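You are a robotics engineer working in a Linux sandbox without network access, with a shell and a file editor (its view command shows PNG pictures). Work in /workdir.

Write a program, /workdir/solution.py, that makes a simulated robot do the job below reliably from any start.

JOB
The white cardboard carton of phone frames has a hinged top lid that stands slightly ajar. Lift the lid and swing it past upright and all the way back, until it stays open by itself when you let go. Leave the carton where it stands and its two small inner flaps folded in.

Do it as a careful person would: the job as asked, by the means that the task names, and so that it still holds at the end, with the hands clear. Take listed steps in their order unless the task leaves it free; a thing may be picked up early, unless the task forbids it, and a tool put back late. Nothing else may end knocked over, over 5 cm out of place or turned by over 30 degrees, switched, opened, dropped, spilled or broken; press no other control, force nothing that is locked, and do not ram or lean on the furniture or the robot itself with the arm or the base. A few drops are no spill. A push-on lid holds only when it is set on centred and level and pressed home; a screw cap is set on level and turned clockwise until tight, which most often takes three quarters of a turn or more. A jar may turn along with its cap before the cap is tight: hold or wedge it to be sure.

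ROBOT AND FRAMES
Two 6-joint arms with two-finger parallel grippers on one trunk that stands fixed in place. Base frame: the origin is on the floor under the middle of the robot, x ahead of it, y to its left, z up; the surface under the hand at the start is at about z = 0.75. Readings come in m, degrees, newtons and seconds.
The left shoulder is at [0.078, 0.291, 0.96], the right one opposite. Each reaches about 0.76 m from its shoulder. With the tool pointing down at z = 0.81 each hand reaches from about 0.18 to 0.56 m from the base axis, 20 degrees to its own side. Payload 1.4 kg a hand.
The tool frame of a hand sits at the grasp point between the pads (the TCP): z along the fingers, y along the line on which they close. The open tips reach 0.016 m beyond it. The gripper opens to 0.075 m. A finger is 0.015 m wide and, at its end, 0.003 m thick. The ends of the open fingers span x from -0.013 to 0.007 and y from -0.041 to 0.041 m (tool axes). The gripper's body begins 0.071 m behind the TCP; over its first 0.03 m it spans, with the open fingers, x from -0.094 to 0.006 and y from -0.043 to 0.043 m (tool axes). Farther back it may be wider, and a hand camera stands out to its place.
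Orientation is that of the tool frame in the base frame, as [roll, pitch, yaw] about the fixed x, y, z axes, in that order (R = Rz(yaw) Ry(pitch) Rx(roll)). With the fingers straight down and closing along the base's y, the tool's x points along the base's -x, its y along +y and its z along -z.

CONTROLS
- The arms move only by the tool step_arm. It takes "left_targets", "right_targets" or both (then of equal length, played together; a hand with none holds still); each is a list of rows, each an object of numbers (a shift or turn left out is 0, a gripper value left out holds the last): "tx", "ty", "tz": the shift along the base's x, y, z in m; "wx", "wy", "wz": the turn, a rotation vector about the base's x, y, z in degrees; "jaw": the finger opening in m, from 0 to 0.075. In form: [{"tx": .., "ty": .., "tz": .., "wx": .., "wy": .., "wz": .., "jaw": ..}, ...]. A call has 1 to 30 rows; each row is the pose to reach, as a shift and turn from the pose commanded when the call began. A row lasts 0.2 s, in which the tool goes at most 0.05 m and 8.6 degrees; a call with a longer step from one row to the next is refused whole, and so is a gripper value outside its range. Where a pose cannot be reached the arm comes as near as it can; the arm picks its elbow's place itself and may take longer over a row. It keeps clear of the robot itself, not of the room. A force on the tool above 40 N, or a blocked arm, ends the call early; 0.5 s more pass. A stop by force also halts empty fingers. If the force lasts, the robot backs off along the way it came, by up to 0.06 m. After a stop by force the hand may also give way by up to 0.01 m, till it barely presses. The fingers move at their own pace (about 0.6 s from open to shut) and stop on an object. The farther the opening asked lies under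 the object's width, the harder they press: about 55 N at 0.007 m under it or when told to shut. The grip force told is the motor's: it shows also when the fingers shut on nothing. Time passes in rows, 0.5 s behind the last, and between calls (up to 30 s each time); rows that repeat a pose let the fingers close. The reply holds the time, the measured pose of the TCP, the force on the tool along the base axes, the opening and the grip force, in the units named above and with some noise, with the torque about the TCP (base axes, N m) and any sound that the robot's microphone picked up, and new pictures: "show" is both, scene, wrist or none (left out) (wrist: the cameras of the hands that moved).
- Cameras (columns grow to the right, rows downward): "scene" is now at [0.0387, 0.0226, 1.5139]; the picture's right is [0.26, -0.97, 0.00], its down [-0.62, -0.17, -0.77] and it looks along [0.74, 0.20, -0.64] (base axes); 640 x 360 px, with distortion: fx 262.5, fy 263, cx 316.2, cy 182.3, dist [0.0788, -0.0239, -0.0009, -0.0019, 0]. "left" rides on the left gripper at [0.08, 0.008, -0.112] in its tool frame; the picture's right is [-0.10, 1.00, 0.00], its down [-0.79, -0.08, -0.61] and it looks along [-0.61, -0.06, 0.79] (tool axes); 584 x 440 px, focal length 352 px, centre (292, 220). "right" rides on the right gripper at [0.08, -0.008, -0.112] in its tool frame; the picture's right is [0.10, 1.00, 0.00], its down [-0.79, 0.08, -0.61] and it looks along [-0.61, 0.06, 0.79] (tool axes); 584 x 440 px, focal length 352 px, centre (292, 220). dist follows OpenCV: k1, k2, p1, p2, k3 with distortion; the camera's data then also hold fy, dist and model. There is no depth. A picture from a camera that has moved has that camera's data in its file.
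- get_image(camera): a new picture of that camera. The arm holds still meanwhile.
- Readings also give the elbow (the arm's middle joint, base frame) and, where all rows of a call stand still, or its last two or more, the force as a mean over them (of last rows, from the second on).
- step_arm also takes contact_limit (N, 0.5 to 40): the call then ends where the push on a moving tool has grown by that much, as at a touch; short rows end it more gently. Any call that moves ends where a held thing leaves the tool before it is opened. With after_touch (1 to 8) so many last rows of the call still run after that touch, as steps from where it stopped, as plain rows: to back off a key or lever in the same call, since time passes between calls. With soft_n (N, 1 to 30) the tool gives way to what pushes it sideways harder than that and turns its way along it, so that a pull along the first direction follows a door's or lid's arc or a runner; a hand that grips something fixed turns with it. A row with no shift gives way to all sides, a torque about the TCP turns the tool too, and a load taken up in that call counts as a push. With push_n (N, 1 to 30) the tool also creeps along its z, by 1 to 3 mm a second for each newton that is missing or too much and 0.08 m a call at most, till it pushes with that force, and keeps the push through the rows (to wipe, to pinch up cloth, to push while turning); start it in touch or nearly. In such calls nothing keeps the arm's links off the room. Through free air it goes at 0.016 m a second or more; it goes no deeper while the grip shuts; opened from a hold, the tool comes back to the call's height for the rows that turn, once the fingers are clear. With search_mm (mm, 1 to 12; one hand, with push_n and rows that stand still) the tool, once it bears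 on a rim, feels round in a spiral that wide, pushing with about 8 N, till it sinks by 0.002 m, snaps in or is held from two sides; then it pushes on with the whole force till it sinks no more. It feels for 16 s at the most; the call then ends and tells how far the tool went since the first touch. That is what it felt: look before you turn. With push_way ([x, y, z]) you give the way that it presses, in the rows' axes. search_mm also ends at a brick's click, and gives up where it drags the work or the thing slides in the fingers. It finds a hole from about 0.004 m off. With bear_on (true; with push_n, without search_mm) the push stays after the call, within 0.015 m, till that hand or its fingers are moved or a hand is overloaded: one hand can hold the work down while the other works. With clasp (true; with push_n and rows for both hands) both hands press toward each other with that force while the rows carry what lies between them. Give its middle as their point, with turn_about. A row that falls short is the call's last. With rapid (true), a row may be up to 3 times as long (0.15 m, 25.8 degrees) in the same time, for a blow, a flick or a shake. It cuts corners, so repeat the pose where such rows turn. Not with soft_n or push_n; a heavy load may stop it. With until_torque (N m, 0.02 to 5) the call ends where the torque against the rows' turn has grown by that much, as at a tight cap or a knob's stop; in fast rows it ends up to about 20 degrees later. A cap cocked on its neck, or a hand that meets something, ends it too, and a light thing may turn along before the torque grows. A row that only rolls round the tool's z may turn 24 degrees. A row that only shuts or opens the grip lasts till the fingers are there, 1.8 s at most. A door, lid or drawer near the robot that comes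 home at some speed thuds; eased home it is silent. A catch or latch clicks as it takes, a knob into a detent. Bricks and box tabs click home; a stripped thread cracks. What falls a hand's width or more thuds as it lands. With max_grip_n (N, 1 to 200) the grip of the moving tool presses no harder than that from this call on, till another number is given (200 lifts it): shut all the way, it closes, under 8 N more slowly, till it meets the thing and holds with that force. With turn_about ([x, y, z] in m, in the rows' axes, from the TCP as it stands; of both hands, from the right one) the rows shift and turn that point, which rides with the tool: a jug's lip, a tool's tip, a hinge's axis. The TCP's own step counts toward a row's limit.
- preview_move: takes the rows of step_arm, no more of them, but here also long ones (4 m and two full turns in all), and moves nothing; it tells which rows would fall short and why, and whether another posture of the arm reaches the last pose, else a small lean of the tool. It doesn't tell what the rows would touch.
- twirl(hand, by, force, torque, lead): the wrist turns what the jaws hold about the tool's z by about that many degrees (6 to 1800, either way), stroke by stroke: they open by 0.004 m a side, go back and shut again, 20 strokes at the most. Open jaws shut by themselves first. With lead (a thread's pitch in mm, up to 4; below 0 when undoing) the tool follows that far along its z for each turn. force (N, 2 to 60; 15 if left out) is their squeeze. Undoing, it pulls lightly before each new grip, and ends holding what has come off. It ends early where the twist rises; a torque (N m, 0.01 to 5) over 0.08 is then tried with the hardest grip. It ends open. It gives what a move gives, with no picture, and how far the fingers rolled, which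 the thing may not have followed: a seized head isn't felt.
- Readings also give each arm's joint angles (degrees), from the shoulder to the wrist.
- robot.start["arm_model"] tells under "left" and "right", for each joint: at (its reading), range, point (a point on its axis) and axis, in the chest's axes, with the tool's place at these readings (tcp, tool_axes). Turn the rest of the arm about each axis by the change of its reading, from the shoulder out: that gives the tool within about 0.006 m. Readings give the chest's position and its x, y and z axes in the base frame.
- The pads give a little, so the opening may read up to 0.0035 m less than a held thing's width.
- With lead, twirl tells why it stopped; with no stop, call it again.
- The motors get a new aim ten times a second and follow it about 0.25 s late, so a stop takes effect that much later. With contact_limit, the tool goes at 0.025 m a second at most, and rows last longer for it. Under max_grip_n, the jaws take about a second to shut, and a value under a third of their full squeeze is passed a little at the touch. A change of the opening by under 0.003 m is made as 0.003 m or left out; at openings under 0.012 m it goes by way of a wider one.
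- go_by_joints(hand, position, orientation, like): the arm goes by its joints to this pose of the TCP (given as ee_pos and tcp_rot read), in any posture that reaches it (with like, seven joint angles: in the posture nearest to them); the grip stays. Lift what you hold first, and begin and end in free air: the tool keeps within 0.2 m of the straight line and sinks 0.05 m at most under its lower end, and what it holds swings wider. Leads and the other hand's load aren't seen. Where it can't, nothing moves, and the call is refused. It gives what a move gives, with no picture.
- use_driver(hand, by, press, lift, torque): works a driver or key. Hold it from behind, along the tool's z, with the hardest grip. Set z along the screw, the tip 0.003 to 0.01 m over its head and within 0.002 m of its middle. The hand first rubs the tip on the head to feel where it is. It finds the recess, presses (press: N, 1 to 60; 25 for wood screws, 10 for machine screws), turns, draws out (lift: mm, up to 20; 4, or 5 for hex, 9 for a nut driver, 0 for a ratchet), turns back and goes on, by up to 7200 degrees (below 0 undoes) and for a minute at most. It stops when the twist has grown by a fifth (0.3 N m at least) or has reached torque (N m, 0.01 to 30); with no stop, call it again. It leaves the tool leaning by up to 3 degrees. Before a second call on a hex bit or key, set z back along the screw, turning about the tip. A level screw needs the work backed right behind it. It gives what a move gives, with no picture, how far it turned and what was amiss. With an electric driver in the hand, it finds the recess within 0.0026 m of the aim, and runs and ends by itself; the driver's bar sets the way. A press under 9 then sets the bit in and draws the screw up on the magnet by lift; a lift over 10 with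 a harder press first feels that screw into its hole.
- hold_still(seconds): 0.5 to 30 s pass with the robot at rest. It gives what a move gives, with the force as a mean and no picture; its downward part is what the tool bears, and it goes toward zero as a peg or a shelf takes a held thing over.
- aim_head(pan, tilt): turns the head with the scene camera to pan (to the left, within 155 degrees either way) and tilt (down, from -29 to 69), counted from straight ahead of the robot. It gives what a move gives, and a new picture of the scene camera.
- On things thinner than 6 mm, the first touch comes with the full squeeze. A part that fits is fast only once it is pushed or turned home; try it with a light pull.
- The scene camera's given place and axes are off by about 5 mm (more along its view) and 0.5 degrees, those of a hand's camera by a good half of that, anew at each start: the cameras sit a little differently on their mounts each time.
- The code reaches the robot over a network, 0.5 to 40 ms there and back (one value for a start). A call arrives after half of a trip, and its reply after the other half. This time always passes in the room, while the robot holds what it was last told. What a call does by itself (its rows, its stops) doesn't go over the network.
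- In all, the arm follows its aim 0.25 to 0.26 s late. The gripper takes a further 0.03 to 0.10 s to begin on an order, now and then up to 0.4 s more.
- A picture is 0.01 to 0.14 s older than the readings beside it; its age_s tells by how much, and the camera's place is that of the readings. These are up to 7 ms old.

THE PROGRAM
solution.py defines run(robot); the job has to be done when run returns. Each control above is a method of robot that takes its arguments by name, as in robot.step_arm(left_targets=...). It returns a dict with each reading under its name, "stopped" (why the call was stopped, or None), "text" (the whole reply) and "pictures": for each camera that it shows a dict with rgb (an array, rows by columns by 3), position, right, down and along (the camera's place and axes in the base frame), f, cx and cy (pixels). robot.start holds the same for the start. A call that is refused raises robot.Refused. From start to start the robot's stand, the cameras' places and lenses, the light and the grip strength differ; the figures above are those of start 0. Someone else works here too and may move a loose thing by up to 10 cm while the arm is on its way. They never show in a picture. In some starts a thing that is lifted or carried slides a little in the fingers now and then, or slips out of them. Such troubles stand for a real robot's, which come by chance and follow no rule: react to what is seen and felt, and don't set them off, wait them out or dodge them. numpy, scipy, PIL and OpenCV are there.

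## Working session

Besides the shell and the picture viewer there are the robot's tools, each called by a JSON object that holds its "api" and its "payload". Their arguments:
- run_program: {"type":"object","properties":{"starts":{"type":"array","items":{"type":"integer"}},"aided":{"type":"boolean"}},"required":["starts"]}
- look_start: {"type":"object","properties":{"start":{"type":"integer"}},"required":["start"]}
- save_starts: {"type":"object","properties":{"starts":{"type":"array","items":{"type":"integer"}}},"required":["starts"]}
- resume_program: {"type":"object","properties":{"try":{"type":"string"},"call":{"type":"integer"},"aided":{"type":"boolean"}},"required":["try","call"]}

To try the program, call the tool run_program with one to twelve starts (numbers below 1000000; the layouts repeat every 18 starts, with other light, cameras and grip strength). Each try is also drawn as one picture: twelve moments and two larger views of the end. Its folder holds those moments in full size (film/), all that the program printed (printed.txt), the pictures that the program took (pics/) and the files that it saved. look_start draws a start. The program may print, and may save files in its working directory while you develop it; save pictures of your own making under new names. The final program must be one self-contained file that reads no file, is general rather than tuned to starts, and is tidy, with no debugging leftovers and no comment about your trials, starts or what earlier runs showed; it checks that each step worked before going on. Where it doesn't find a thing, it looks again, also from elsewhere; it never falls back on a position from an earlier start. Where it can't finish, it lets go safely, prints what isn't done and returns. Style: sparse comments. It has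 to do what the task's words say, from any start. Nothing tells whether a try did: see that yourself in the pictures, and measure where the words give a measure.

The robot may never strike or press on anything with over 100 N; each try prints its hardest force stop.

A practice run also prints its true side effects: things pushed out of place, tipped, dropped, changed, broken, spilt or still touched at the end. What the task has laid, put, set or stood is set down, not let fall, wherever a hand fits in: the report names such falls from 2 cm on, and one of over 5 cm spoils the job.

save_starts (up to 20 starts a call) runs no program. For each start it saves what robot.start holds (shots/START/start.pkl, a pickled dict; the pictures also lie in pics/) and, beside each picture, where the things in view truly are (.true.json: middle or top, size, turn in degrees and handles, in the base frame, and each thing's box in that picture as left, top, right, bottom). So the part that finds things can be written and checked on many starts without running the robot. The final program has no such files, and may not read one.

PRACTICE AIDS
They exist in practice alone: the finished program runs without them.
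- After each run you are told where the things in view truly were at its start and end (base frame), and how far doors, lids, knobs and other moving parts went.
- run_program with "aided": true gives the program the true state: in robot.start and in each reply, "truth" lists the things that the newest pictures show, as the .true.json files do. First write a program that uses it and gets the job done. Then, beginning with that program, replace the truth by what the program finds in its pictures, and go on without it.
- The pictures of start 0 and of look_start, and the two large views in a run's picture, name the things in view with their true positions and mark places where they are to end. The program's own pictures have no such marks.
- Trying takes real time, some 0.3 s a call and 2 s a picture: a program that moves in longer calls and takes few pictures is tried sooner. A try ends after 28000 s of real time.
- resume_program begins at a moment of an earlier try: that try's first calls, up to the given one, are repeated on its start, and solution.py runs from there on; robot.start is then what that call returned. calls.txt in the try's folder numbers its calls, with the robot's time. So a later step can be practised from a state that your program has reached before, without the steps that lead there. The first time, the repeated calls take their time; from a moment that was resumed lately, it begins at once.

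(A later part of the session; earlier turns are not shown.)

{"api": "run_program", "payload": {"starts": [1,2,3,11,14,16], "aided": true}}

```text
start 1: the program ran to its end; ended at 24 s after 21 calls; force stops 0; side effects: none; picture: runs/006_start1/film.png
truly, at the start (base frame, m): carton lid middle [0.671, 0.095, 0.852], turned to 18.0 degrees (shut 0.0, open 200.0); front carton flap middle [0.615, 0.093, 0.836], turned to -0.0 degrees (shut 0.0, open 190.0); SIM tray middle [0.593, -0.086, 0.751], turned -30.0 degrees; sleeved phone frame middle [0.671, 0.131, 0.792], turned -91.0 degrees; SIM tray middle [0.605, -0.117, 0.755], turned -20.0 degrees; charging board middle [0.605, -0.129, 0.754], turned -70.0 degrees; shield can middle [0.608, -0.146, 0.757], turned -140.0 degrees; clear bracket dish middle [0.66, 0.192, 0.763], turned -90.0 degrees; white carton middle [0.671, 0.093, 0.792], turned -91.0 degrees
truly, at the end (base frame, m): carton lid middle [0.671, 0.095, 0.852], turned to 18.0 degrees (shut 0.0, open 200.0); front carton flap middle [0.615, 0.093, 0.836], turned to -0.0 degrees (shut 0.0, open 190.0); white carton middle [0.671, 0.093, 0.792], turned -91.0 degrees; clear bracket dish middle [0.66, 0.192, 0.763], turned -90.0 degrees; sleeved phone frame middle [0.67, 0.062, 0.791], turned -91.0 degrees; back carton flap middle [0.727, 0.091, 0.836], turned to -0.0 degrees (shut 0.0, open 190.0); tweezer leg middle [0.719, 0.268, 0.817], turned to -0.0 degrees (shut 0.0, open 3.0); glue remover pen middle [0.773, 0.177, 0.825], turned -178.0 degrees; charging board middle [0.693, -0.077, 0.758], turned 21.0 degrees; charging board middle [0.605, -0.129, 0.754], turned -70.0 degrees; charging board middle [0.669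, -0.104, 0.756], turned 148.0 degrees; turning tool caddy middle [0.815, 0.161, 0.79], turned to 0.0 degrees (shut 0.0, open 360.0); marker pen middle [0.807, 0.212, 0.84], turned -143.0 degrees; tool caddy middle [0.814, 0.159, 0.753], turned -90.0 degrees; charging board middle [0.619, -0.144, 0.753], turned -91.0 degrees; precision screwdriver middle [0.82, 0.157, 0.836], turned 75.0 degrees
truly, parts that move: carton lid turns from 0 (shut) to 200 (open) degrees: 18 at the start, 18 to 18 on the way, 18 at the end; front carton flap turns from 0 (shut) to 190 (open) degrees: -0 at the start, -0 to -0 on the way, -0 at the end; tweezer leg turns from 0 (shut) to 3 (open) degrees: -0 at the start, -0 to -0 on the way, -0 at the end; tweezer leg turns from 0 (shut) to 3 (open) degrees: -0 at the start, -0 to -0 on the way, -0 at the end; turning tool caddy turns from 0 (shut) to 360 (open) degrees: 0 at the start, 0 to 0 on the way, 0 at the end; back carton flap turns from 0 (shut) to 190 (open) degrees: -0 at the start, -0 to -0 on the way, -0 at the end; tweezer leg turns from 0 (shut) to 3 (open) degrees: -0 at the start, -0 to -0 on the way, -0 at the end
6, -33.2, 83.9, 67.0] w 0.0
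far left cmd [0.5018 0.119  0.8769] err mm [-1.1  0.4  2.2] deg [0.1 0.  0.3] F [-3.0, 1.7, 3.7] q [15.2, 32.4, 0.0, 141.7, -69.9, 84.6, 78.5] w 0.0
a left cmd [0.517  0.1273 0.8534] err mm [-2.3 -0.8  0.9] deg [-0.   0.4  0.4] F [-2.6, 0.1, 4.0] q [13.4, 39.5, 0.0, 138.0, -73.0, 82.7, 78.3] w 0.0
  hold left cmd [0.517  0.1273 0.8534] err mm [-2.2 -0.8  1. ] deg [-0.   0.4  0.4] F [-2.0, 0.5, 3.3] q [13.4, 39.5, 0.0, 138.0, -73.0, 82.8, 78.3] w 0.0
  hold left cmd [0.517  0.1273 0.8534] err mm [-2.2 -0.8  1. ] deg [-0.   0.4  0.4] F [-2.2, -1.2, 3.6] q [13.4, 39.5, 0.0, 138.0, -73.0, 82.8, 78.3] w 0.0
  hold left cmd [0.517  0.1273 0.8534] err mm [-2.1 -0.8  1. ] deg [-0.   0.4  0.4] F [-2.2, 0.1, 3.1] q [13.4, 39.5, 0.0, 138.0, -73.0, 82.8, 78.3] w 0.0
b left cmd [0.547  0.1267 0.8534] err mm [-0.3 -1.5  5.3] deg [-0.4 -0.6  0.4] F [-4.0, -0.8, 2.4] q [12.3, 42.0, 0.0, 130.3, -68.9, 81.7, 78.2] w 0.0
  hold left cmd [0.547  0.1267 0.8534] err mm [-0.3 -1.4  5.4] deg [-0.4 -0.6  0.4] F [-2.3, 0.0, 2.5] q [12.3, 42.0, 0.0, 130.3, -68.9, 81.7, 78.2] w 0.0
  hold left cmd [0.547  0.1267 0.8534] err mm [-0.2 -1.4  5.4] deg [-0.4 -0.6  0.4] F [-2.8, -0.3, 2.8] q [12.3, 42.0, 0.0, 130.3, -68.9, 81.7, 78.2] w 0.0
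  hold left cmd [0.547  0.1267 0.8534] err mm [-0.2 -1.4  5.4] deg [-0.4 -0.6  0.4] F [-3.0, 0.6, 2.3] q [12.3, 42.0, 0.0, 130.3, -68.9, 81.7, 78.2] w 0.0
dz-0.003 left cmd [0.547  0.1267 0.8504] err mm [ 0.2 -1.   3.3] deg [-0.3 -0.2  0.3] F [-2.0, 0.3, 3.2] q [12.3, 42.8, 0.0, 130.0, -69.0, 81.7, 78.2] w 0.0
dz-0.003 left cmd [0.547  0.1267 0.8474] err mm [-0.7 -0.8  1.4] deg [-0.2  0.3  0.3] F [-1.9, 0.6, 2.8] q [12.3, 43.5, 0.0, 130.0, -69.1, 81.7, 78.2] w 0.0
dz-0.003 left cmd [0.547  0.1267 0.8444] err mm [-1.3 -0.3  0.4] deg [-0.1  0.5  0.4] F [-2.7, -0.7, 2.8] q [12.3, 44.1, 0.0, 129.9, -69.6, 81.7, 78.2] w 0.0
dz0.003 left cmd [0.547  0.1267 0.8474] err mm [-1.   0.1 -1.8] deg [-0.2  0.4  0.3] F [0.1, -0.5, 0.0] q [12.1, 44.0, 0.0, 129.9, -69.5, 81.5, 78.1] w 0.0
dz0.003 left cmd [0.547  0.1267 0.8504] err mm [-1.   0.  -4.5] deg [-0.2  0.4  0.3] F [0.8, -0.2, -1.5] q [12.2, 44.0, 0.0, 129.9, -69.4, 81.6, 78.2] w 0.0
dz0.003 left cmd [0.547  0.1267 0.8534] err mm [-0.6 -0.3 -5.2] deg [-0.1  0.5  0.4] F [1.2, -0.9, -4.8] q [12.2, 43.5, 0.0, 129.9, -68.8, 81.6, 78.2] w 0.0
c left cmd [0.517  0.1273 0.8534] err mm [ 0.1  1.6 -7.9] deg [0.  1.3 0.1] F [2.3, -0.5, -3.0] q [12.7, 41.2, 0.0, 137.0, -72.9, 81.9, 78.2] w 0.0

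start 2: the program ran to its end; ended at 24 s after 21 calls; force stops 0; side effects: none; picture: runs/006_start2/film.png
truly, at the start (base frame, m): carton lid middle [0.671, 0.045, 0.852], turned to 18.0 degrees (shut 0.0, open 200.0); front carton flap middle [0.615, 0.043, 0.836], turned to -0.0 degrees (shut 0.0, open 190.0); SIM tray middle [0.593, -0.136, 0.751], turned -30.0 degrees; SIM tray middle [0.605, -0.167, 0.755], turned -20.0 degrees
truly, at the end (base frame, m): carton lid middle [0.671, 0.045, 0.852], turned to 18.0 degrees (shut 0.0, open 200.0); front carton flap middle [0.615, 0.043, 0.836], turned to -0.0 degrees (shut 0.0, open 190.0); white carton middle [0.671, 0.043, 0.792], turned -91.0 degrees; sleeved phone frame middle [0.672, 0.018, 0.793], turned -91.0 degrees; clear bracket dish middle [0.66, 0.142, 0.763], turned -90.0 degrees; back carton flap middle [0.727, 0.041, 0.836], turned to -0.0 degrees (shut 0.0, open 190.0); glue remover pen middle [0.773, 0.127, 0.825], turned -178.0 degrees; charging board middle [0.693, -0.127, 0.758], turned 21.0 degrees; charging board middle [0.605, -0.179, 0.754], turned -70.0 degrees; charging board middle [0.669, -0.154, 0.756], turned 148.0 degrees; marker pen middle [0.807, 0.162, 0.84], turned -143.0 degrees; turning tool caddy middle [0.815, 0.111, 0.79], turned to 0.0 degrees (shut 0.0, open 360.0); charging board middle [0.619, -0.194, 0.753], turned -91.0 degrees; precision screwdriver middle [0.82, 0.107, 0.836], turned 75.0 degrees; tool caddy middle [0.814, 0.109, 0.753], turned -90.0 degrees; charging board middle [0.734, -0.127, 0.761], turned 137.0 degrees
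truly, parts that move: carton lid turns from 0 (shut) to 200 (open) degrees: 18 at the start, 18 to 18 on the way, 18 at the end; front carton flap turns from 0 (shut) to 190 (open) degrees: -0 at the start, -0 to -0 on the way, -0 at the end; tweezer leg turns from 0 (shut) to 3 (open) degrees: -0 at the start, -0 to -0 on the way, -0 at the end; turning tool caddy turns from 0 (shut) to 360 (open) degrees: 0 at the start, 0 to 0 on the way, 0 at the end; pliers handle turns from 0 (shut) to 25 (open) degrees: 0 at the start, 0 to 0 on the way, 0 at the end; back carton flap turns from 0 (shut) to 190 (open) degrees: -0 at the start, -0 to -0 on the way, -0 at the end
 -33.0, 83.8, 67.1] w 0.0
far left cmd [0.5018 0.069  0.8769] err mm [-2.1  1.3  0.5] deg [0.5 0.4 0.1] F [-1.6, 0.9, 3.1] q [23.3, 33.9, 0.0, 137.7, -67.0, 92.2, 80.3] w 0.0
a left cmd [0.517  0.0773 0.8534] err mm [-2.1  0.2  0.9] deg [-0.1  0.3  0.1] F [-3.5, 1.2, 2.0] q [21.2, 40.8, 0.0, 134.3, -70.7, 90.2, 80.2] w 0.0
  hold left cmd [0.517  0.0773 0.8534] err mm [-1.7  0.1  1.4] deg [-0.1  0.3  0.2] F [-2.1, 0.0, 2.9] q [21.2, 40.7, 0.0, 134.2, -70.7, 90.2, 80.2] w 0.0
  hold left cmd [0.517  0.0773 0.8534] err mm [-1.7  0.1  1.4] deg [-0.1  0.3  0.2] F [-2.1, 0.0, 2.1] q [21.2, 40.7, 0.0, 134.2, -70.7, 90.2, 80.2] w 0.0
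  hold left cmd [0.517  0.0773 0.8534] err mm [-1.7  0.1  1.4] deg [-0.1  0.3  0.2] F [-2.2, 0.9, 3.8] q [21.2, 40.7, 0.0, 134.2, -70.7, 90.2, 80.2] w 0.0
b left cmd [0.547  0.0767 0.8534] err mm [-0.7 -1.3  5.3] deg [-0.5 -0.7  0.3] F [-2.5, 0.1, 2.2] q [19.8, 43.4, 0.0, 126.8, -66.9, 88.8, 80.0] w 0.0
  hold left cmd [0.547  0.0767 0.8534] err mm [-0.6 -1.3  5.4] deg [-0.5 -0.7  0.3] F [-3.4, 0.8, 3.0] q [19.8, 43.4, 0.0, 126.8, -66.9, 88.8, 80.0] w 0.0
  hold left cmd [0.547  0.0767 0.8534] err mm [-0.6 -1.3  5.4] deg [-0.5 -0.7  0.3] F [-3.0, 0.7, 1.7] q [19.8, 43.4, 0.0, 126.8, -66.9, 88.8, 80.0] w 0.0
  hold left cmd [0.547  0.0767 0.8534] err mm [-0.6 -1.3  5.4] deg [-0.5 -0.7  0.3] F [-2.5, 0.7, 2.0] q [19.8, 43.4, 0.0, 126.8, -66.9, 88.8, 80.0] w 0.0
dz-0.003 left cmd [0.547  0.0767 0.8504] err mm [-1.  -1.   4.6] deg [-0.3 -0.3  0.2] F [-2.2, -0.2, 2.3] q [19.8, 43.9, 0.0, 126.6, -66.9, 88.8, 80.0] w 0.0
dz-0.003 left cmd [0.547  0.0767 0.8474] err mm [-1.4 -0.9  2.4] deg [-0.2  0.2  0.2] F [-2.9, 1.0, 2.5] q [19.7, 44.5, 0.0, 126.6, -67.0, 88.8, 80.0] w 0.0
dz-0.003 left cmd [0.547  0.0767 0.8444] err mm [-1.8 -0.8  1.4] deg [-0.1  0.5  0.2] F [-2.9, 0.4, 3.7] q [19.8, 45.2, 0.0, 126.4, -67.1, 88.8, 80.0] w 0.0
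dz0.003 left cmd [0.547  0.0767 0.8474] err mm [-1.7 -0.7 -1.4] deg [-0.1  0.5  0.2] F [-1.0, -0.2, -0.2] q [19.7, 45.1, 0.0, 126.4, -67.1, 88.8, 80.0] w 0.0
dz0.003 left cmd [0.547  0.0767 0.8504] err mm [-1.6 -0.5 -4.1] deg [-0.1  0.5  0.2] F [0.9, -0.7, -1.8] q [19.7, 45.1, 0.0, 126.4, -67.1, 88.7, 79.9] w 0.0
dz0.003 left cmd [0.547  0.0767 0.8534] err mm [-1.1 -0.5 -5. ] deg [-0.2  0.4  0.2] F [2.7, -1.1, -3.9] q [19.7, 44.7, 0.0, 126.4, -66.8, 88.7, 79.9] w 0.0
c left cmd [0.517  0.0773 0.8534] err mm [-0.6  0.7 -7.1] deg [ 0.3  1.  -0.1] F [3.0, -0.6, -3.4] q [20.9, 42.1, 0.0, 133.5, -70.5, 89.7, 80.0] w 0.0

start 3: the program ran to its end; ended at 24 s after 21 calls; force stops 0; side effects: none; picture: runs/006_start3/film.png
truly, at the start (base frame, m): carton lid middle [0.621, 0.095, 0.852], turned to 18.0 degrees (shut 0.0, open 200.0); front carton flap middle [0.565, 0.093, 0.836], turned to -0.0 degrees (shut 0.0, open 190.0); SIM tray middle [0.543, -0.086, 0.751], turned -30.0 degrees; SIM tray middle [0.555, -0.117, 0.755], turned -20.0 degrees; charging board middle [0.555, -0.129, 0.754], turned -70.0 degrees; shield can middle [0.558, -0.146, 0.757], turned -140.0 degrees; charging board middle [0.564, -0.164, 0.753], turned -57.0 degrees; sleeved phone frame middle [0.621, 0.131, 0.792], turned -91.0 degrees; charging board middle [0.569, -0.143, 0.753], turned -91.0 degrees; charging board middle [0.562, -0.195, 0.751], turned 110.0 degrees; clear bracket dish middle [0.61, 0.192, 0.763], turned -90.0 degrees; charging board middle [0.564, -0.216, 0.755], turned -90.0 degrees; charging board middle [0.575, -0.18, 0.757], turned 137.0 degrees; SIM tray middle [0.585, -0.118, 0.755], turned 10.0 degrees; white carton middle [0.621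, 0.093, 0.792], turned -91.0 degrees; SIM tray middle [0.587, -0.157, 0.756], turned -95.0 degrees
truly, at the end (base frame, m): carton lid middle [0.621, 0.095, 0.852], turned to 18.0 degrees (shut 0.0, open 200.0); front carton flap middle [0.565, 0.093, 0.836], turned to -0.0 degrees (shut 0.0, open 190.0); white carton middle [0.621, 0.093, 0.792], turned -91.0 degrees; clear bracket dish middle [0.61, 0.192, 0.763], turned -90.0 degrees; sleeved phone frame middle [0.62, 0.062, 0.791], turned -91.0 degrees; back carton flap middle [0.677, 0.091, 0.836], turned to -0.0 degrees (shut 0.0, open 190.0); tweezer leg middle [0.669, 0.269, 0.817], turned to -0.0 degrees (shut 0.0, open 3.0); SIM tray middle [0.543, -0.086, 0.751], turned -30.0 degrees; glue remover pen middle [0.723, 0.177, 0.825], turned -178.0 degrees; charging board middle [0.643, -0.077, 0.758], turned 21.0 degrees; steel spudger middle [0.716, 0.277, 0.802], turned -159.0 degrees; charging board middle [0.555, -0.129, 0.754], turned -70.0 degrees; charging board middle [0.619, -0.104, 0.756], turned 148.0 degrees; marker pen middle [0.757, 0.212, 0.84], turned -143.0 degrees; turning tool caddy middle [0.765, 0.161, 0.79], turned to 0.0 degrees (shut 0.0, open 360.0); precision screwdriver middle [0.77, 0.157, 0.836], turned 75.0 degrees
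truly, parts that move: carton lid turns from 0 (shut) to 200 (open) degrees: 18 at the start, 18 to 18 on the way, 18 at the end; front carton flap turns from 0 (shut) to 190 (open) degrees: -0 at the start, -0 to -0 on the way, -0 at the end; tweezer leg turns from 0 (shut) to 3 (open) degrees: -0 at the start, -0 to -0 on the way, -0 at the end; pliers handle turns from 0 (shut) to 25 (open) degrees: 0 at the start, 0 to 0 on the way, 0 at the end; turning tool caddy turns from 0 (shut) to 360 (open) degrees: 0 at the start, 0 to 0 on the way, 0 at the end; back carton flap turns from 0 (shut) to 190 (open) degrees: -0 at the start, -0 to -0 on the way, -0 at the end
0, 83.8, 67.1] w 0.0
far left cmd [0.4518 0.12   0.8769] err mm [-1.7  0.4  0.9] deg [ 0.2  0.  -0.1] F [-2.0, 0.5, 3.7] q [17.6, 28.9, 0.0, 153.3, -78.1, 86.6, 78.9] w 0.0
a left cmd [0.467  0.1283 0.8534] err mm [-1.4  0.3 -0.5] deg [-0.   0.4  0.4] F [-2.0, 0.1, 5.3] q [15.2, 37.1, 0.0, 149.5, -82.2, 84.5, 78.8] w 0.0
  hold left cmd [0.467  0.1283 0.8534] err mm [-1.3  0.3 -0.5] deg [-0.   0.4  0.4] F [-1.4, -0.4, 3.3] q [15.2, 37.1, 0.0, 149.5, -82.2, 84.6, 78.8] w 0.0
  hold left cmd [0.467  0.1283 0.8534] err mm [-1.3  0.4 -0.5] deg [-0.   0.4  0.4] F [-1.2, 0.0, 2.3] q [15.2, 37.1, 0.0, 149.5, -82.2, 84.6, 78.8] w 0.0
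  hold left cmd [0.467  0.1283 0.8534] err mm [-1.3  0.4 -0.5] deg [-0.   0.4  0.4] F [-2.4, -0.4, 2.4] q [15.2, 37.1, 0.0, 149.5, -82.2, 84.6, 78.8] w 0.0
b left cmd [0.497  0.1277 0.8534] err mm [ 0.4 -0.6  5.5] deg [-0.4 -0.7  0.4] F [-1.2, -0.7, 2.5] q [14.0, 38.3, 0.0, 142.5, -77.5, 83.3, 78.6] w 0.0
  hold left cmd [0.497  0.1277 0.8534] err mm [ 0.4 -0.6  5.6] deg [-0.4 -0.7  0.4] F [-2.5, -0.7, 2.0] q [14.0, 38.3, 0.0, 142.5, -77.5, 83.3, 78.6] w 0.0
  hold left cmd [0.497  0.1277 0.8534] err mm [ 0.4 -0.5  5.6] deg [-0.4 -0.7  0.4] F [-1.3, -0.3, 2.7] q [14.0, 38.3, 0.0, 142.5, -77.5, 83.3, 78.6] w 0.0
  hold left cmd [0.497  0.1277 0.8534] err mm [ 0.5 -0.5  5.6] deg [-0.4 -0.7  0.4] F [-2.5, -0.3, 3.5] q [14.0, 38.3, 0.0, 142.5, -77.5, 83.3, 78.6] w 0.0
dz-0.003 left cmd [0.497  0.1277 0.8504] err mm [-0.7 -0.5  2.3] deg [-0.2 -0.   0.4] F [-2.7, -0.4, 2.5] q [14.0, 39.2, 0.0, 142.4, -77.6, 83.3, 78.6] w 0.0
dz-0.003 left cmd [0.497  0.1277 0.8474] err mm [-1.5 -0.4  0.3] deg [-0.1  0.5  0.4] F [-1.4, 0.0, 2.6] q [14.0, 40.0, 0.0, 142.3, -77.8, 83.4, 78.6] w 0.0
dz-0.003 left cmd [0.497  0.1277 0.8444] err mm [-1.2 -0.5  0.6] deg [-0.1  0.5  0.4] F [-2.0, -0.2, 2.7] q [14.0, 40.9, 0.0, 142.1, -78.5, 83.3, 78.6] w 0.0
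dz0.003 left cmd [0.497  0.1277 0.8474] err mm [-1.1 -0.5 -2. ] deg [-0.2  0.4  0.3] F [-1.0, 0.0, -0.6] q [14.0, 40.8, 0.0, 142.1, -78.5, 83.3, 78.6] w 0.0
dz0.003 left cmd [0.497  0.1277 0.8504] err mm [-0.9 -0.4 -4.6] deg [-0.1  0.5  0.4] F [0.4, -0.9, -3.4] q [14.0, 40.6, 0.0, 142.1, -78.2, 83.3, 78.6] w 0.0
dz0.003 left cmd [0.497  0.1277 0.8534] err mm [ 0.1 -0.6 -3.3] deg [-0.1  0.2  0.3] F [1.4, -0.1, -3.7] q [14.0, 39.8, 0.0, 142.1, -77.7, 83.3, 78.6] w 0.0
c left cmd [0.467  0.1283 0.8534] err mm [-0.4  0.9 -5. ] deg [0.  0.8 0. ] F [2.1, 0.6, -2.2] q [14.9, 38.1, 0.0, 149.0, -82.2, 84.0, 78.6] w 0.0

start 11: the program ran to its end; ended at 24 s after 21 calls; force stops 0; side effects: none; picture: runs/006_start11/film.png
truly, at the start (base frame, m): carton lid middle [0.671, 0.045, 0.852], turned to 18.0 degrees (shut 0.0, open 200.0); front carton flap middle [0.615, 0.043, 0.836], turned to -0.0 degrees (shut 0.0, open 190.0); SIM tray middle [0.593, -0.136, 0.751], turned -30.0 degrees
truly, at the end (base frame, m): carton lid middle [0.671, 0.045, 0.852], turned to 18.0 degrees (shut 0.0, open 200.0); front carton flap middle [0.615, 0.043, 0.836], turned to -0.0 degrees (shut 0.0, open 190.0); white carton middle [0.671, 0.043, 0.792], turned -91.0 degrees; clear bracket dish middle [0.66, 0.142, 0.763], turned -90.0 degrees; back carton flap middle [0.727, 0.041, 0.836], turned to -0.0 degrees (shut 0.0, open 190.0); tweezers middle [0.719, 0.218, 0.81], turned -159.0 degrees; glue remover pen middle [0.773, 0.127, 0.825], turned -178.0 degrees; charging board middle [0.693, -0.127, 0.758], turned 21.0 degrees; charging board middle [0.669, -0.154, 0.756], turned 148.0 degrees; marker pen middle [0.807, 0.162, 0.84], turned -143.0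 degrees; turning tool caddy middle [0.815, 0.111, 0.79], turned to 0.0 degrees (shut 0.0, open 360.0); charging board middle [0.619, -0.194, 0.753], turned -91.0 degrees; precision screwdriver middle [0.82, 0.107, 0.836], turned 75.0 degrees; charging board middle [0.734, -0.127, 0.761], turned 137.0 degrees; tool caddy middle [0.814, 0.109, 0.753], turned -90.0 degrees; slotted tool basket middle [0.79, 0.231, 0.799], turned -69.0 degrees
truly, parts that move: carton lid turns from 0 (shut) to 200 (open) degrees: 18 at the start, 18 to 18 on the way, 18 at the end; front carton flap turns from 0 (shut) to 190 (open) degrees: -0 at the start, -0 to -0 on the way, -0 at the end; tweezer leg turns from 0 (shut) to 3 (open) degrees: -0 at the start, -0 to -0 on the way, -0 at the end; pliers handle turns from 0 (shut) to 25 (open) degrees: 0 at the start, 0 to 0 on the way, 0 at the end; turning tool caddy turns from 0 (shut) to 360 (open) degrees: 0 at the start, 0 to 0 on the way, 0 at the end; back carton flap turns from 0 (shut) to 190 (open) degrees: -0 at the start, -0 to -0 on the way, -0 at the end
.0, 152.1, -32.6, 84.3, 67.0] w 0.0
far left cmd [0.5018 0.069  0.8769] err mm [-2.   2.5 -0.1] deg [ 0.4  0.1 -0.1] F [-1.3, 2.0, 2.4] q [23.1, 34.3, 0.0, 137.8, -67.8, 91.9, 80.2] w 0.0
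a left cmd [0.517  0.0773 0.8534] err mm [-2.  -0.4  0.3] deg [0.1 0.3 0.1] F [-3.5, 0.6, 6.6] q [21.3, 41.0, 0.0, 134.2, -70.9, 90.2, 80.1] w 0.0
  hold left cmd [0.517  0.0773 0.8534] err mm [-2.  -0.5 -0.6] deg [0.1 0.3 0.1] F [-2.4, 0.1, 2.9] q [21.3, 41.2, 0.0, 134.1, -71.0, 90.2, 80.1] w 0.0
  hold left cmd [0.517  0.0773 0.8534] err mm [-1.9 -0.5 -0.6] deg [0.1 0.3 0.1] F [-2.9, -0.2, 2.1] q [21.3, 41.2, 0.0, 134.1, -71.0, 90.2, 80.1] w 0.0
  hold left cmd [0.517  0.0773 0.8534] err mm [-1.9 -0.5 -0.6] deg [0.1 0.3 0.1] F [-1.3, 1.1, 2.2] q [21.3, 41.2, 0.0, 134.1, -71.0, 90.2, 80.1] w 0.0
b left cmd [0.547  0.0767 0.8534] err mm [-1.2 -2.   5.2] deg [-0.6 -0.5  0.2] F [-2.4, 0.1, 3.3] q [19.8, 43.3, 0.0, 126.8, -66.9, 88.8, 80.0] w 0.0
  hold left cmd [0.547  0.0767 0.8534] err mm [-1.1 -2.   5.3] deg [-0.6 -0.6  0.2] F [-2.3, 0.4, 2.2] q [19.8, 43.3, 0.0, 126.8, -66.9, 88.8, 80.0] w 0.0
  hold left cmd [0.547  0.0767 0.8534] err mm [-1.1 -1.9  5.3] deg [-0.6 -0.6  0.2] F [-2.3, 0.6, 1.6] q [19.8, 43.3, 0.0, 126.8, -66.9, 88.8, 80.0] w 0.0
  hold left cmd [0.547  0.0767 0.8534] err mm [-1.1 -1.9  5.3] deg [-0.6 -0.6  0.2] F [-2.0, 0.2, 1.9] q [19.8, 43.3, 0.0, 126.8, -66.9, 88.8, 80.0] w 0.0
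dz-0.003 left cmd [0.547  0.0767 0.8504] err mm [-1.1 -1.5  4.2] deg [-0.4 -0.2  0.1] F [-3.0, 0.3, 2.8] q [19.8, 43.9, 0.0, 126.6, -66.9, 88.8, 80.0] w 0.0
dz-0.003 left cmd [0.547  0.0767 0.8474] err mm [-1.9 -1.3  1.6] deg [-0.2  0.3  0.1] F [-2.5, 0.4, 1.7] q [19.8, 44.6, 0.0, 126.6, -67.0, 88.8, 80.0] w 0.0
dz-0.003 left cmd [0.547  0.0767 0.8444] err mm [-1.9 -0.8  1.9] deg [-0.2  0.4  0.1] F [-3.0, 0.5, 2.0] q [19.7, 45.1, 0.0, 126.5, -67.3, 88.7, 80.0] w 0.0
dz0.003 left cmd [0.547  0.0767 0.8474] err mm [-1.7 -0.5 -0.9] deg [-0.3  0.4  0.1] F [-1.2, 0.4, 1.5] q [19.7, 45.1, 0.0, 126.5, -67.3, 88.6, 80.0] w 0.0
dz0.003 left cmd [0.547  0.0767 0.8504] err mm [-1.6 -0.4 -3.6] deg [-0.3  0.4  0.1] F [-0.5, -0.1, -1.5] q [19.6, 45.1, 0.0, 126.5, -67.3, 88.6, 80.0] w 0.0
dz0.003 left cmd [0.547  0.0767 0.8534] err mm [-1.8 -0.4 -6.9] deg [-0.2  0.6  0.2] F [0.4, -0.9, -2.8] q [19.7, 44.9, 0.0, 126.5, -66.8, 88.6, 80.0] w 0.0
c left cmd [0.517  0.0773 0.8534] err mm [ 0.1  1.5 -8.2] deg [ 0.2  1.1 -0. ] F [2.0, -0.5, -3.4] q [20.8, 42.5, 0.0, 133.3, -70.7, 89.5, 80.1] w 0.0

start 14: the program ran to its end; ended at 24 s after 21 calls; force stops 0; side effects: none; picture: runs/006_start14/film.png
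truly, at the start (base frame, m): carton lid middle [0.671, 0.045, 0.852], turned to 18.0 degrees (shut 0.0, open 200.0); front carton flap middle [0.615, 0.043, 0.836], turned to -0.0 degrees (shut 0.0, open 190.0); SIM tray middle [0.593, -0.136, 0.751], turned -30.0 degrees; SIM tray middle [0.605, -0.167, 0.755], turned -20.0 degrees
truly, at the end (base frame, m): carton lid middle [0.671, 0.045, 0.852], turned to 18.0 degrees (shut 0.0, open 200.0); front carton flap middle [0.615, 0.043, 0.836], turned to -0.0 degrees (shut 0.0, open 190.0); white carton middle [0.671, 0.043, 0.792], turned -91.0 degrees; sleeved phone frame middle [0.67, 0.012, 0.791], turned -91.0 degrees; clear bracket dish middle [0.66, 0.142, 0.763], turned -90.0 degrees; tweezers middle [0.719, 0.218, 0.81], turned -159.0 degrees; glue remover pen middle [0.773, 0.127, 0.825], turned -178.0 degrees; charging board middle [0.693, -0.127, 0.758], turned 21.0 degrees; charging board middle [0.605, -0.179, 0.754], turned -70.0 degrees; charging board middle [0.669, -0.154, 0.756], turned 148.0 degrees; marker pen middle [0.807, 0.162, 0.84], turned -143.0 degrees; turning tool caddy middle [0.815, 0.111, 0.79], turned to 0.0 degrees (shut 0.0, open 360.0); charging board middle [0.734, -0.127, 0.761], turned 137.0 degrees; precision screwdriver middle [0.82, 0.107, 0.836], turned 75.0 degrees; tool caddy middle [0.814, 0.109, 0.753], turned -90.0 degrees; slotted tool basket middle [0.79, 0.231, 0.799], turned -69.0 degrees
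truly, parts that move: carton lid turns from 0 (shut) to 200 (open) degrees: 18 at the start, 18 to 18 on the way, 18 at the end; front carton flap turns from 0 (shut) to 190 (open) degrees: -0 at the start, -0 to -0 on the way, -0 at the end; tweezer leg turns from 0 (shut) to 3 (open) degrees: -0 at the start, -0 to -0 on the way, -0 at the end; tweezer leg turns from 0 (shut) to 3 (open) degrees: -0 at the start, -0 to -0 on the way, -0 at the end; pliers handle turns from 0 (shut) to 25 (open) degrees: 0 at the start, 0 to 0 on the way, 0 at the end; turning tool caddy turns from 0 (shut) to 360 (open) degrees: 0 at the start, 0 to 0 on the way, 0 at the end; back carton flap turns from 0 (shut) to 190 (open) degrees: -0 at the start, -0 to -0 on the way, -0 at the end; tweezer leg turns from 0 (shut) to 3 (open) degrees: -0 at the start, -0 to -0 on the way, -0 at the end
.2, 83.5, 66.7] w 0.0
far left cmd [0.5018 0.069  0.8769] err mm [-5.4  1.2 -2. ] deg [ 0.2  0.1 -0.3] F [-2.3, 2.3, 1.9] q [23.4, 34.6, 0.0, 138.4, -68.8, 92.0, 80.4] w 0.0
a left cmd [0.517  0.0773 0.8534] err mm [-3.5 -0.7  0.9] deg [-0.1  0.3  0.2] F [-2.5, -0.2, 2.7] q [21.5, 40.7, 0.0, 134.5, -71.0, 90.5, 80.3] w 0.0
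  hold left cmd [0.517  0.0773 0.8534] err mm [-3.5 -0.6  0.9] deg [-0.1  0.3  0.2] F [-2.3, 0.3, 2.8] q [21.5, 40.7, 0.0, 134.5, -71.0, 90.5, 80.3] w 0.0
  hold left cmd [0.517  0.0773 0.8534] err mm [-3.4 -0.6  0.9] deg [-0.1  0.3  0.2] F [-1.9, 0.8, 3.0] q [21.5, 40.7, 0.0, 134.5, -71.0, 90.5, 80.3] w 0.0
  hold left cmd [0.517  0.0773 0.8534] err mm [-3.4 -0.6  1. ] deg [-0.1  0.3  0.2] F [-2.3, 0.0, 2.7] q [21.5, 40.7, 0.0, 134.5, -71.0, 90.5, 80.3] w 0.0
b left cmd [0.547  0.0767 0.8534] err mm [-1.2 -0.4  4.9] deg [-0.6 -0.7  0.2] F [-4.3, 0.4, 3.6] q [19.7, 43.4, 0.0, 127.0, -67.3, 88.7, 80.0] w 0.0
  hold left cmd [0.547  0.0767 0.8534] err mm [-0.7 -0.7  5.2] deg [-0.6 -0.7  0.2] F [-2.4, 0.8, 1.4] q [19.7, 43.4, 0.0, 126.9, -67.2, 88.8, 80.0] w 0.0
  hold left cmd [0.547  0.0767 0.8534] err mm [-0.7 -0.7  5.2] deg [-0.6 -0.7  0.2] F [-2.4, -0.1, 1.9] q [19.7, 43.5, 0.0, 126.8, -67.2, 88.7, 80.0] w 0.0
  hold left cmd [0.547  0.0767 0.8534] err mm [-0.6 -0.7  5.2] deg [-0.6 -0.7  0.2] F [-3.0, -0.5, 2.2] q [19.7, 43.5, 0.0, 126.8, -67.2, 88.7, 80.0] w 0.0
dz-0.003 left cmd [0.547  0.0767 0.8504] err mm [-1.4 -0.2  4.1] deg [-0.5 -0.3  0.2] F [-1.6, 0.4, 1.4] q [19.7, 43.9, 0.0, 126.8, -67.2, 88.7, 80.0] w 0.0
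dz-0.003 left cmd [0.547  0.0767 0.8474] err mm [-1.7  0.2  1.1] deg [-0.3  0.2  0.2] F [-2.9, 0.2, 3.2] q [19.6, 44.8, 0.0, 126.6, -67.3, 88.6, 80.0] w 0.0
dz-0.003 left cmd [0.547  0.0767 0.8444] err mm [-2.2  0.3  1.1] deg [-0.3  0.3  0.2] F [-1.7, 1.1, 2.5] q [19.6, 45.3, 0.0, 126.6, -67.6, 88.6, 80.0] w 0.0
dz0.003 left cmd [0.547  0.0767 0.8474] err mm [-2.1  0.3 -1.6] deg [-0.3  0.3  0.2] F [-0.6, 0.5, -0.3] q [19.6, 45.2, 0.0, 126.6, -67.6, 88.6, 80.0] w 0.0
dz0.003 left cmd [0.547  0.0767 0.8504] err mm [-2.   0.3 -4.4] deg [-0.3  0.3  0.2] F [0.6, -0.7, -2.4] q [19.6, 45.2, 0.0, 126.6, -67.5, 88.6, 80.0] w 0.0
dz0.003 left cmd [0.547  0.0767 0.8534] err mm [-1.4 -0.3 -4.3] deg [-0.3  0.2  0.2] F [1.4, -1.2, -3.1] q [19.7, 44.6, 0.0, 126.6, -67.1, 88.7, 80.0] w 0.0
c left cmd [0.517  0.0773 0.8534] err mm [-2.4  1.3 -6.8] deg [ 0.1  1.  -0.2] F [3.5, -1.0, -2.2] q [20.9, 42.0, 0.0, 134.0, -71.0, 89.5, 80.1] w 0.0

start 16: the program ran to its end; ended at 25 s after 21 calls; force stops 0; side effects: none; picture: runs/006_start16/film.png
truly, at the start (base frame, m): carton lid middle [0.671, 0.045, 0.852], turned to 18.0 degrees (shut 0.0, open 200.0); front carton flap middle [0.615, 0.043, 0.836], turned to -0.0 degrees (shut 0.0, open 190.0); SIM tray middle [0.593, -0.136, 0.751], turned -30.0 degrees; SIM tray middle [0.605, -0.167, 0.755], turned -20.0 degrees
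truly, at the end (base frame, m): carton lid middle [0.671, 0.045, 0.852], turned to 18.0 degrees (shut 0.0, open 200.0); front carton flap middle [0.615, 0.043, 0.836], turned to -0.0 degrees (shut 0.0, open 190.0); white carton middle [0.671, 0.043, 0.792], turned -91.0 degrees; clear bracket dish middle [0.66, 0.142, 0.763], turned -90.0 degrees; back carton flap middle [0.727, 0.041, 0.836], turned to -0.0 degrees (shut 0.0, open 190.0); glue remover pen middle [0.773, 0.127, 0.825], turned -178.0 degrees; charging board middle [0.693, -0.127, 0.758], turned 21.0 degrees; charging board middle [0.605, -0.179, 0.754], turned -70.0 degrees; steel spudger middle [0.766, 0.227, 0.802], turned -159.0 degrees; charging board middle [0.669, -0.154, 0.756], turned 148.0 degrees; marker pen middle [0.807, 0.162, 0.84], turned -143.0 degrees; turning tool caddy middle [0.815, 0.111, 0.79], turned to 0.0 degrees (shut 0.0, open 360.0); precision screwdriver middle [0.82, 0.107, 0.836], turned 75.0 degrees; charging board middle [0.619, -0.194, 0.753], turned -91.0 degrees; tool caddy middle [0.814, 0.109, 0.753], turned -90.0 degrees; charging board middle [0.734, -0.127, 0.761], turned 137.0 degrees
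truly, parts that move: carton lid turns from 0 (shut) to 200 (open) degrees: 18 at the start, 18 to 18 on the way, 18 at the end; front carton flap turns from 0 (shut) to 190 (open) degrees: -0 at the start, -0 to -0 on the way, -0 at the end; tweezer leg turns from 0 (shut) to 3 (open) degrees: -0 at the start, -0 to -0 on the way, -0 at the end; back carton flap turns from 0 (shut) to 190 (open) degrees: -0 at the start, -0 to -0 on the way, -0 at the end; tweezer leg turns from 0 (shut) to 3 (open) degrees: -0 at the start, -0 to -0 on the way, -0 at the end; tweezer leg turns from 0 (shut) to 3 (open) degrees: -0 at the start, -0 to -0 on the way, -0 at the end; pliers handle turns from 0 (shut) to 25 (open) degrees: 0 at the start, 0 to 0 on the way, 0 at the end; turning tool caddy turns from 0 (shut) to 360 (open) degrees: 0 at the start, 0 to 0 on the way, 0 at the end
.1, 83.3, 66.8] w 0.0
far left cmd [0.5018 0.069  0.8769] err mm [-1.8 -0.  -1.1] deg [ 0.2  0.3 -0. ] F [-1.9, 0.7, 2.8] q [23.4, 34.6, 0.0, 137.5, -67.7, 92.2, 80.4] w 0.0
a left cmd [0.517  0.0773 0.8534] err mm [-1.7 -0.2 -0.8] deg [-0.1  0.5  0.3] F [-2.0, 0.5, 3.1] q [21.3, 41.2, 0.0, 134.1, -70.9, 90.2, 80.3] w 0.0
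  hold left cmd [0.517  0.0773 0.8534] err mm [-1.7 -0.2 -0.8] deg [-0.1  0.5  0.3] F [-2.0, 0.6, 2.4] q [21.3, 41.2, 0.0, 134.1, -70.9, 90.3, 80.3] w 0.0
  hold left cmd [0.517  0.0773 0.8534] err mm [-1.6 -0.2 -0.8] deg [-0.1  0.5  0.3] F [-1.7, 1.0, 2.3] q [21.3, 41.2, 0.0, 134.1, -70.9, 90.3, 80.3] w 0.0
  hold left cmd [0.517  0.0773 0.8534] err mm [-1.6 -0.1 -0.8] deg [-0.1  0.5  0.3] F [-2.6, -0.4, 3.2] q [21.2, 41.2, 0.0, 134.1, -70.9, 90.3, 80.3] w 0.0
b left cmd [0.547  0.0767 0.8534] err mm [-0.6 -0.9  6.2] deg [-0.6 -0.6  0.3] F [-3.5, -0.4, 2.1] q [19.7, 43.2, 0.0, 126.8, -66.8, 88.8, 80.0] w 0.0
  hold left cmd [0.547  0.0767 0.8534] err mm [-0.5 -0.9  6.3] deg [-0.6 -0.6  0.3] F [-2.7, 0.5, 1.7] q [19.7, 43.2, 0.0, 126.8, -66.8, 88.8, 80.0] w 0.0
  hold left cmd [0.547  0.0767 0.8534] err mm [-0.5 -0.8  6.3] deg [-0.6 -0.6  0.3] F [-3.1, 1.3, 2.3] q [19.7, 43.2, 0.0, 126.8, -66.8, 88.8, 80.0] w 0.0
  hold left cmd [0.547  0.0767 0.8534] err mm [-0.4 -0.8  6.3] deg [-0.6 -0.6  0.3] F [-2.1, 1.1, 2.1] q [19.7, 43.2, 0.0, 126.8, -66.8, 88.8, 80.0] w 0.0
dz-0.003 left cmd [0.547  0.0767 0.8504] err mm [-1.4 -0.4  3.4] deg [-0.4 -0.1  0.3] F [-2.9, -0.7, 2.3] q [19.7, 43.9, 0.0, 126.8, -66.9, 88.8, 80.0] w 0.0
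dz-0.003 left cmd [0.547  0.0767 0.8474] err mm [-1.4 -0.1  2.4] deg [-0.2  0.2  0.2] F [-3.2, 0.5, 2.8] q [19.6, 44.5, 0.0, 126.6, -66.9, 88.7, 80.0] w 0.0
dz-0.003 left cmd [0.547  0.0767 0.8444] err mm [-1.8  0.3  1.2] deg [-0.1  0.5  0.3] F [-2.0, -0.2, 2.7] q [19.6, 45.2, 0.0, 126.5, -67.3, 88.6, 80.0] w 0.0
dz0.003 left cmd [0.547  0.0767 0.8474] err mm [-1.8  0.2 -1.4] deg [-0.1  0.5  0.3] F [-0.5, -0.3, 0.3] q [19.6, 45.1, 0.0, 126.5, -67.3, 88.6, 80.0] w 0.0
dz0.003 left cmd [0.547  0.0767 0.8504] err mm [-1.7  0.2 -4.3] deg [-0.1  0.5  0.3] F [0.7, 0.7, -1.7] q [19.6, 45.0, 0.0, 126.5, -67.1, 88.6, 80.0] w 0.0
dz0.003 left cmd [0.547  0.0767 0.8534] err mm [-1.5  0.4 -6.6] deg [-0.1  0.6  0.3] F [0.9, -1.2, -2.6] q [19.6, 44.8, 0.0, 126.5, -66.9, 88.6, 80.0] w 0.0
c left cmd [0.517  0.0773 0.8534] err mm [-0.2  0.9 -7.1] deg [ 0.3  1.1 -0.1] F [3.5, -0.6, -3.3] q [20.9, 42.2, 0.0, 133.4, -70.5, 89.6, 80.1] w 0.0
```

```bash
cd /workdir; ls runs/006_start1/pics/*.png; python3 -c "
import cv2,numpy as np,glob
rows=[]
for s in (1,11,14):
    p=f'runs/006_start{s}/pics/'
    fs=sorted(glob.glob(p+'*left.png'))[1:4]
    rows.append(np.hstack([cv2.resize(cv2.imread(f),(438,330),interpolation=cv2.INTER_AREA) for f in fs]))
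cv2.imwrite('pics/z.png',np.vstack(rows))
ims=[cv2.imread(sorted(glob.glob(f'runs/006_start{s}/pics/*scene.png'))[1]) for s in (1,3,11,14)]
cv2.imwrite('pics/z2.png',np.vstack([np.hstack(ims[:2]),np.hstack(ims[2:])]))
"
```

```text
runs/006_start1/pics/000_left.png
runs/006_start1/pics/000_right.png
runs/006_start1/pics/000_scene.png
runs/006_start1/pics/003_scene.png
runs/006_start1/pics/004_left.png
runs/006_start1/pics/010_left.png
runs/006_start1/pics/015_left.png
runs/006_start1/pics/024_left.png
```

View /workdir/pics/z.png

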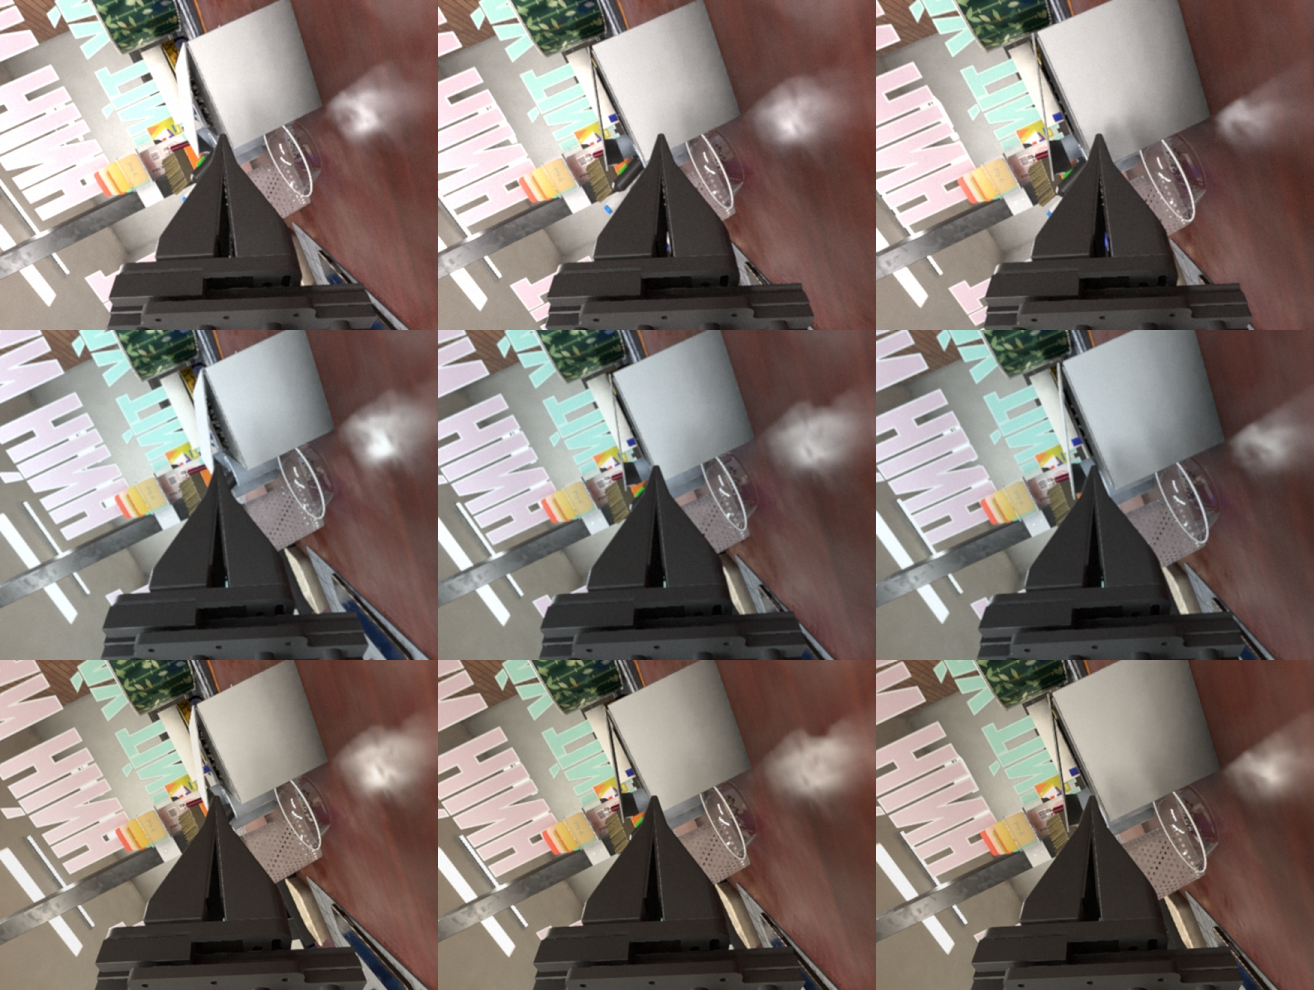

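View /workdir/pics/z2.png

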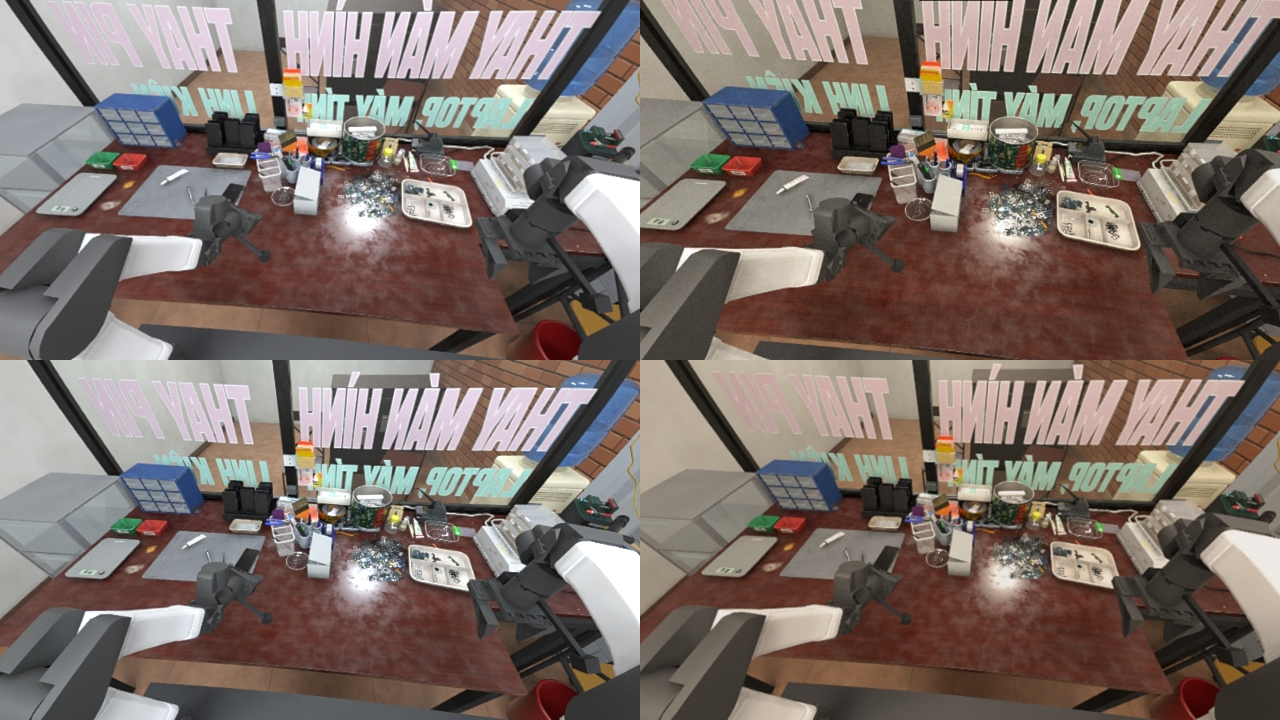

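```bash
cd /workdir; python3 -c "
import cv2,numpy as np,glob
t=[]
for f in ['runs/006_start1/pics/004_left.png','runs/006_start14/pics/010_left.png','runs/006_start3/pics/015_left.png','runs/006_start16/pics/004_left.png']:
    im=cv2.imread(f)[0:260,190:490]
    t.append(cv2.resize(np.ascontiguousarray(np.rot90(im,-1)),None,fx=2.2,fy=2.2,interpolation=cv2.INTER_CUBIC))
cv2.imwrite('pics/z.png',np.vstack([np.hstack(t[:2]),np.hstack(t[2:])]))
"
```

```text
[ WARN:0@0.063] global loadsave.cpp:275 findDecoder imread_('runs/006_start16/pics/004_left.png'): can't open/read file: check file path/integrity
Traceback (most recent call last):
  File "<string>", line 5, in <module>
    im=cv2.imread(f)[0:260,190:490]
       ~~~~~~~~~~~~~^^^^^^^^^^^^^^^
TypeError: 'NoneType' object is not subscriptable
```

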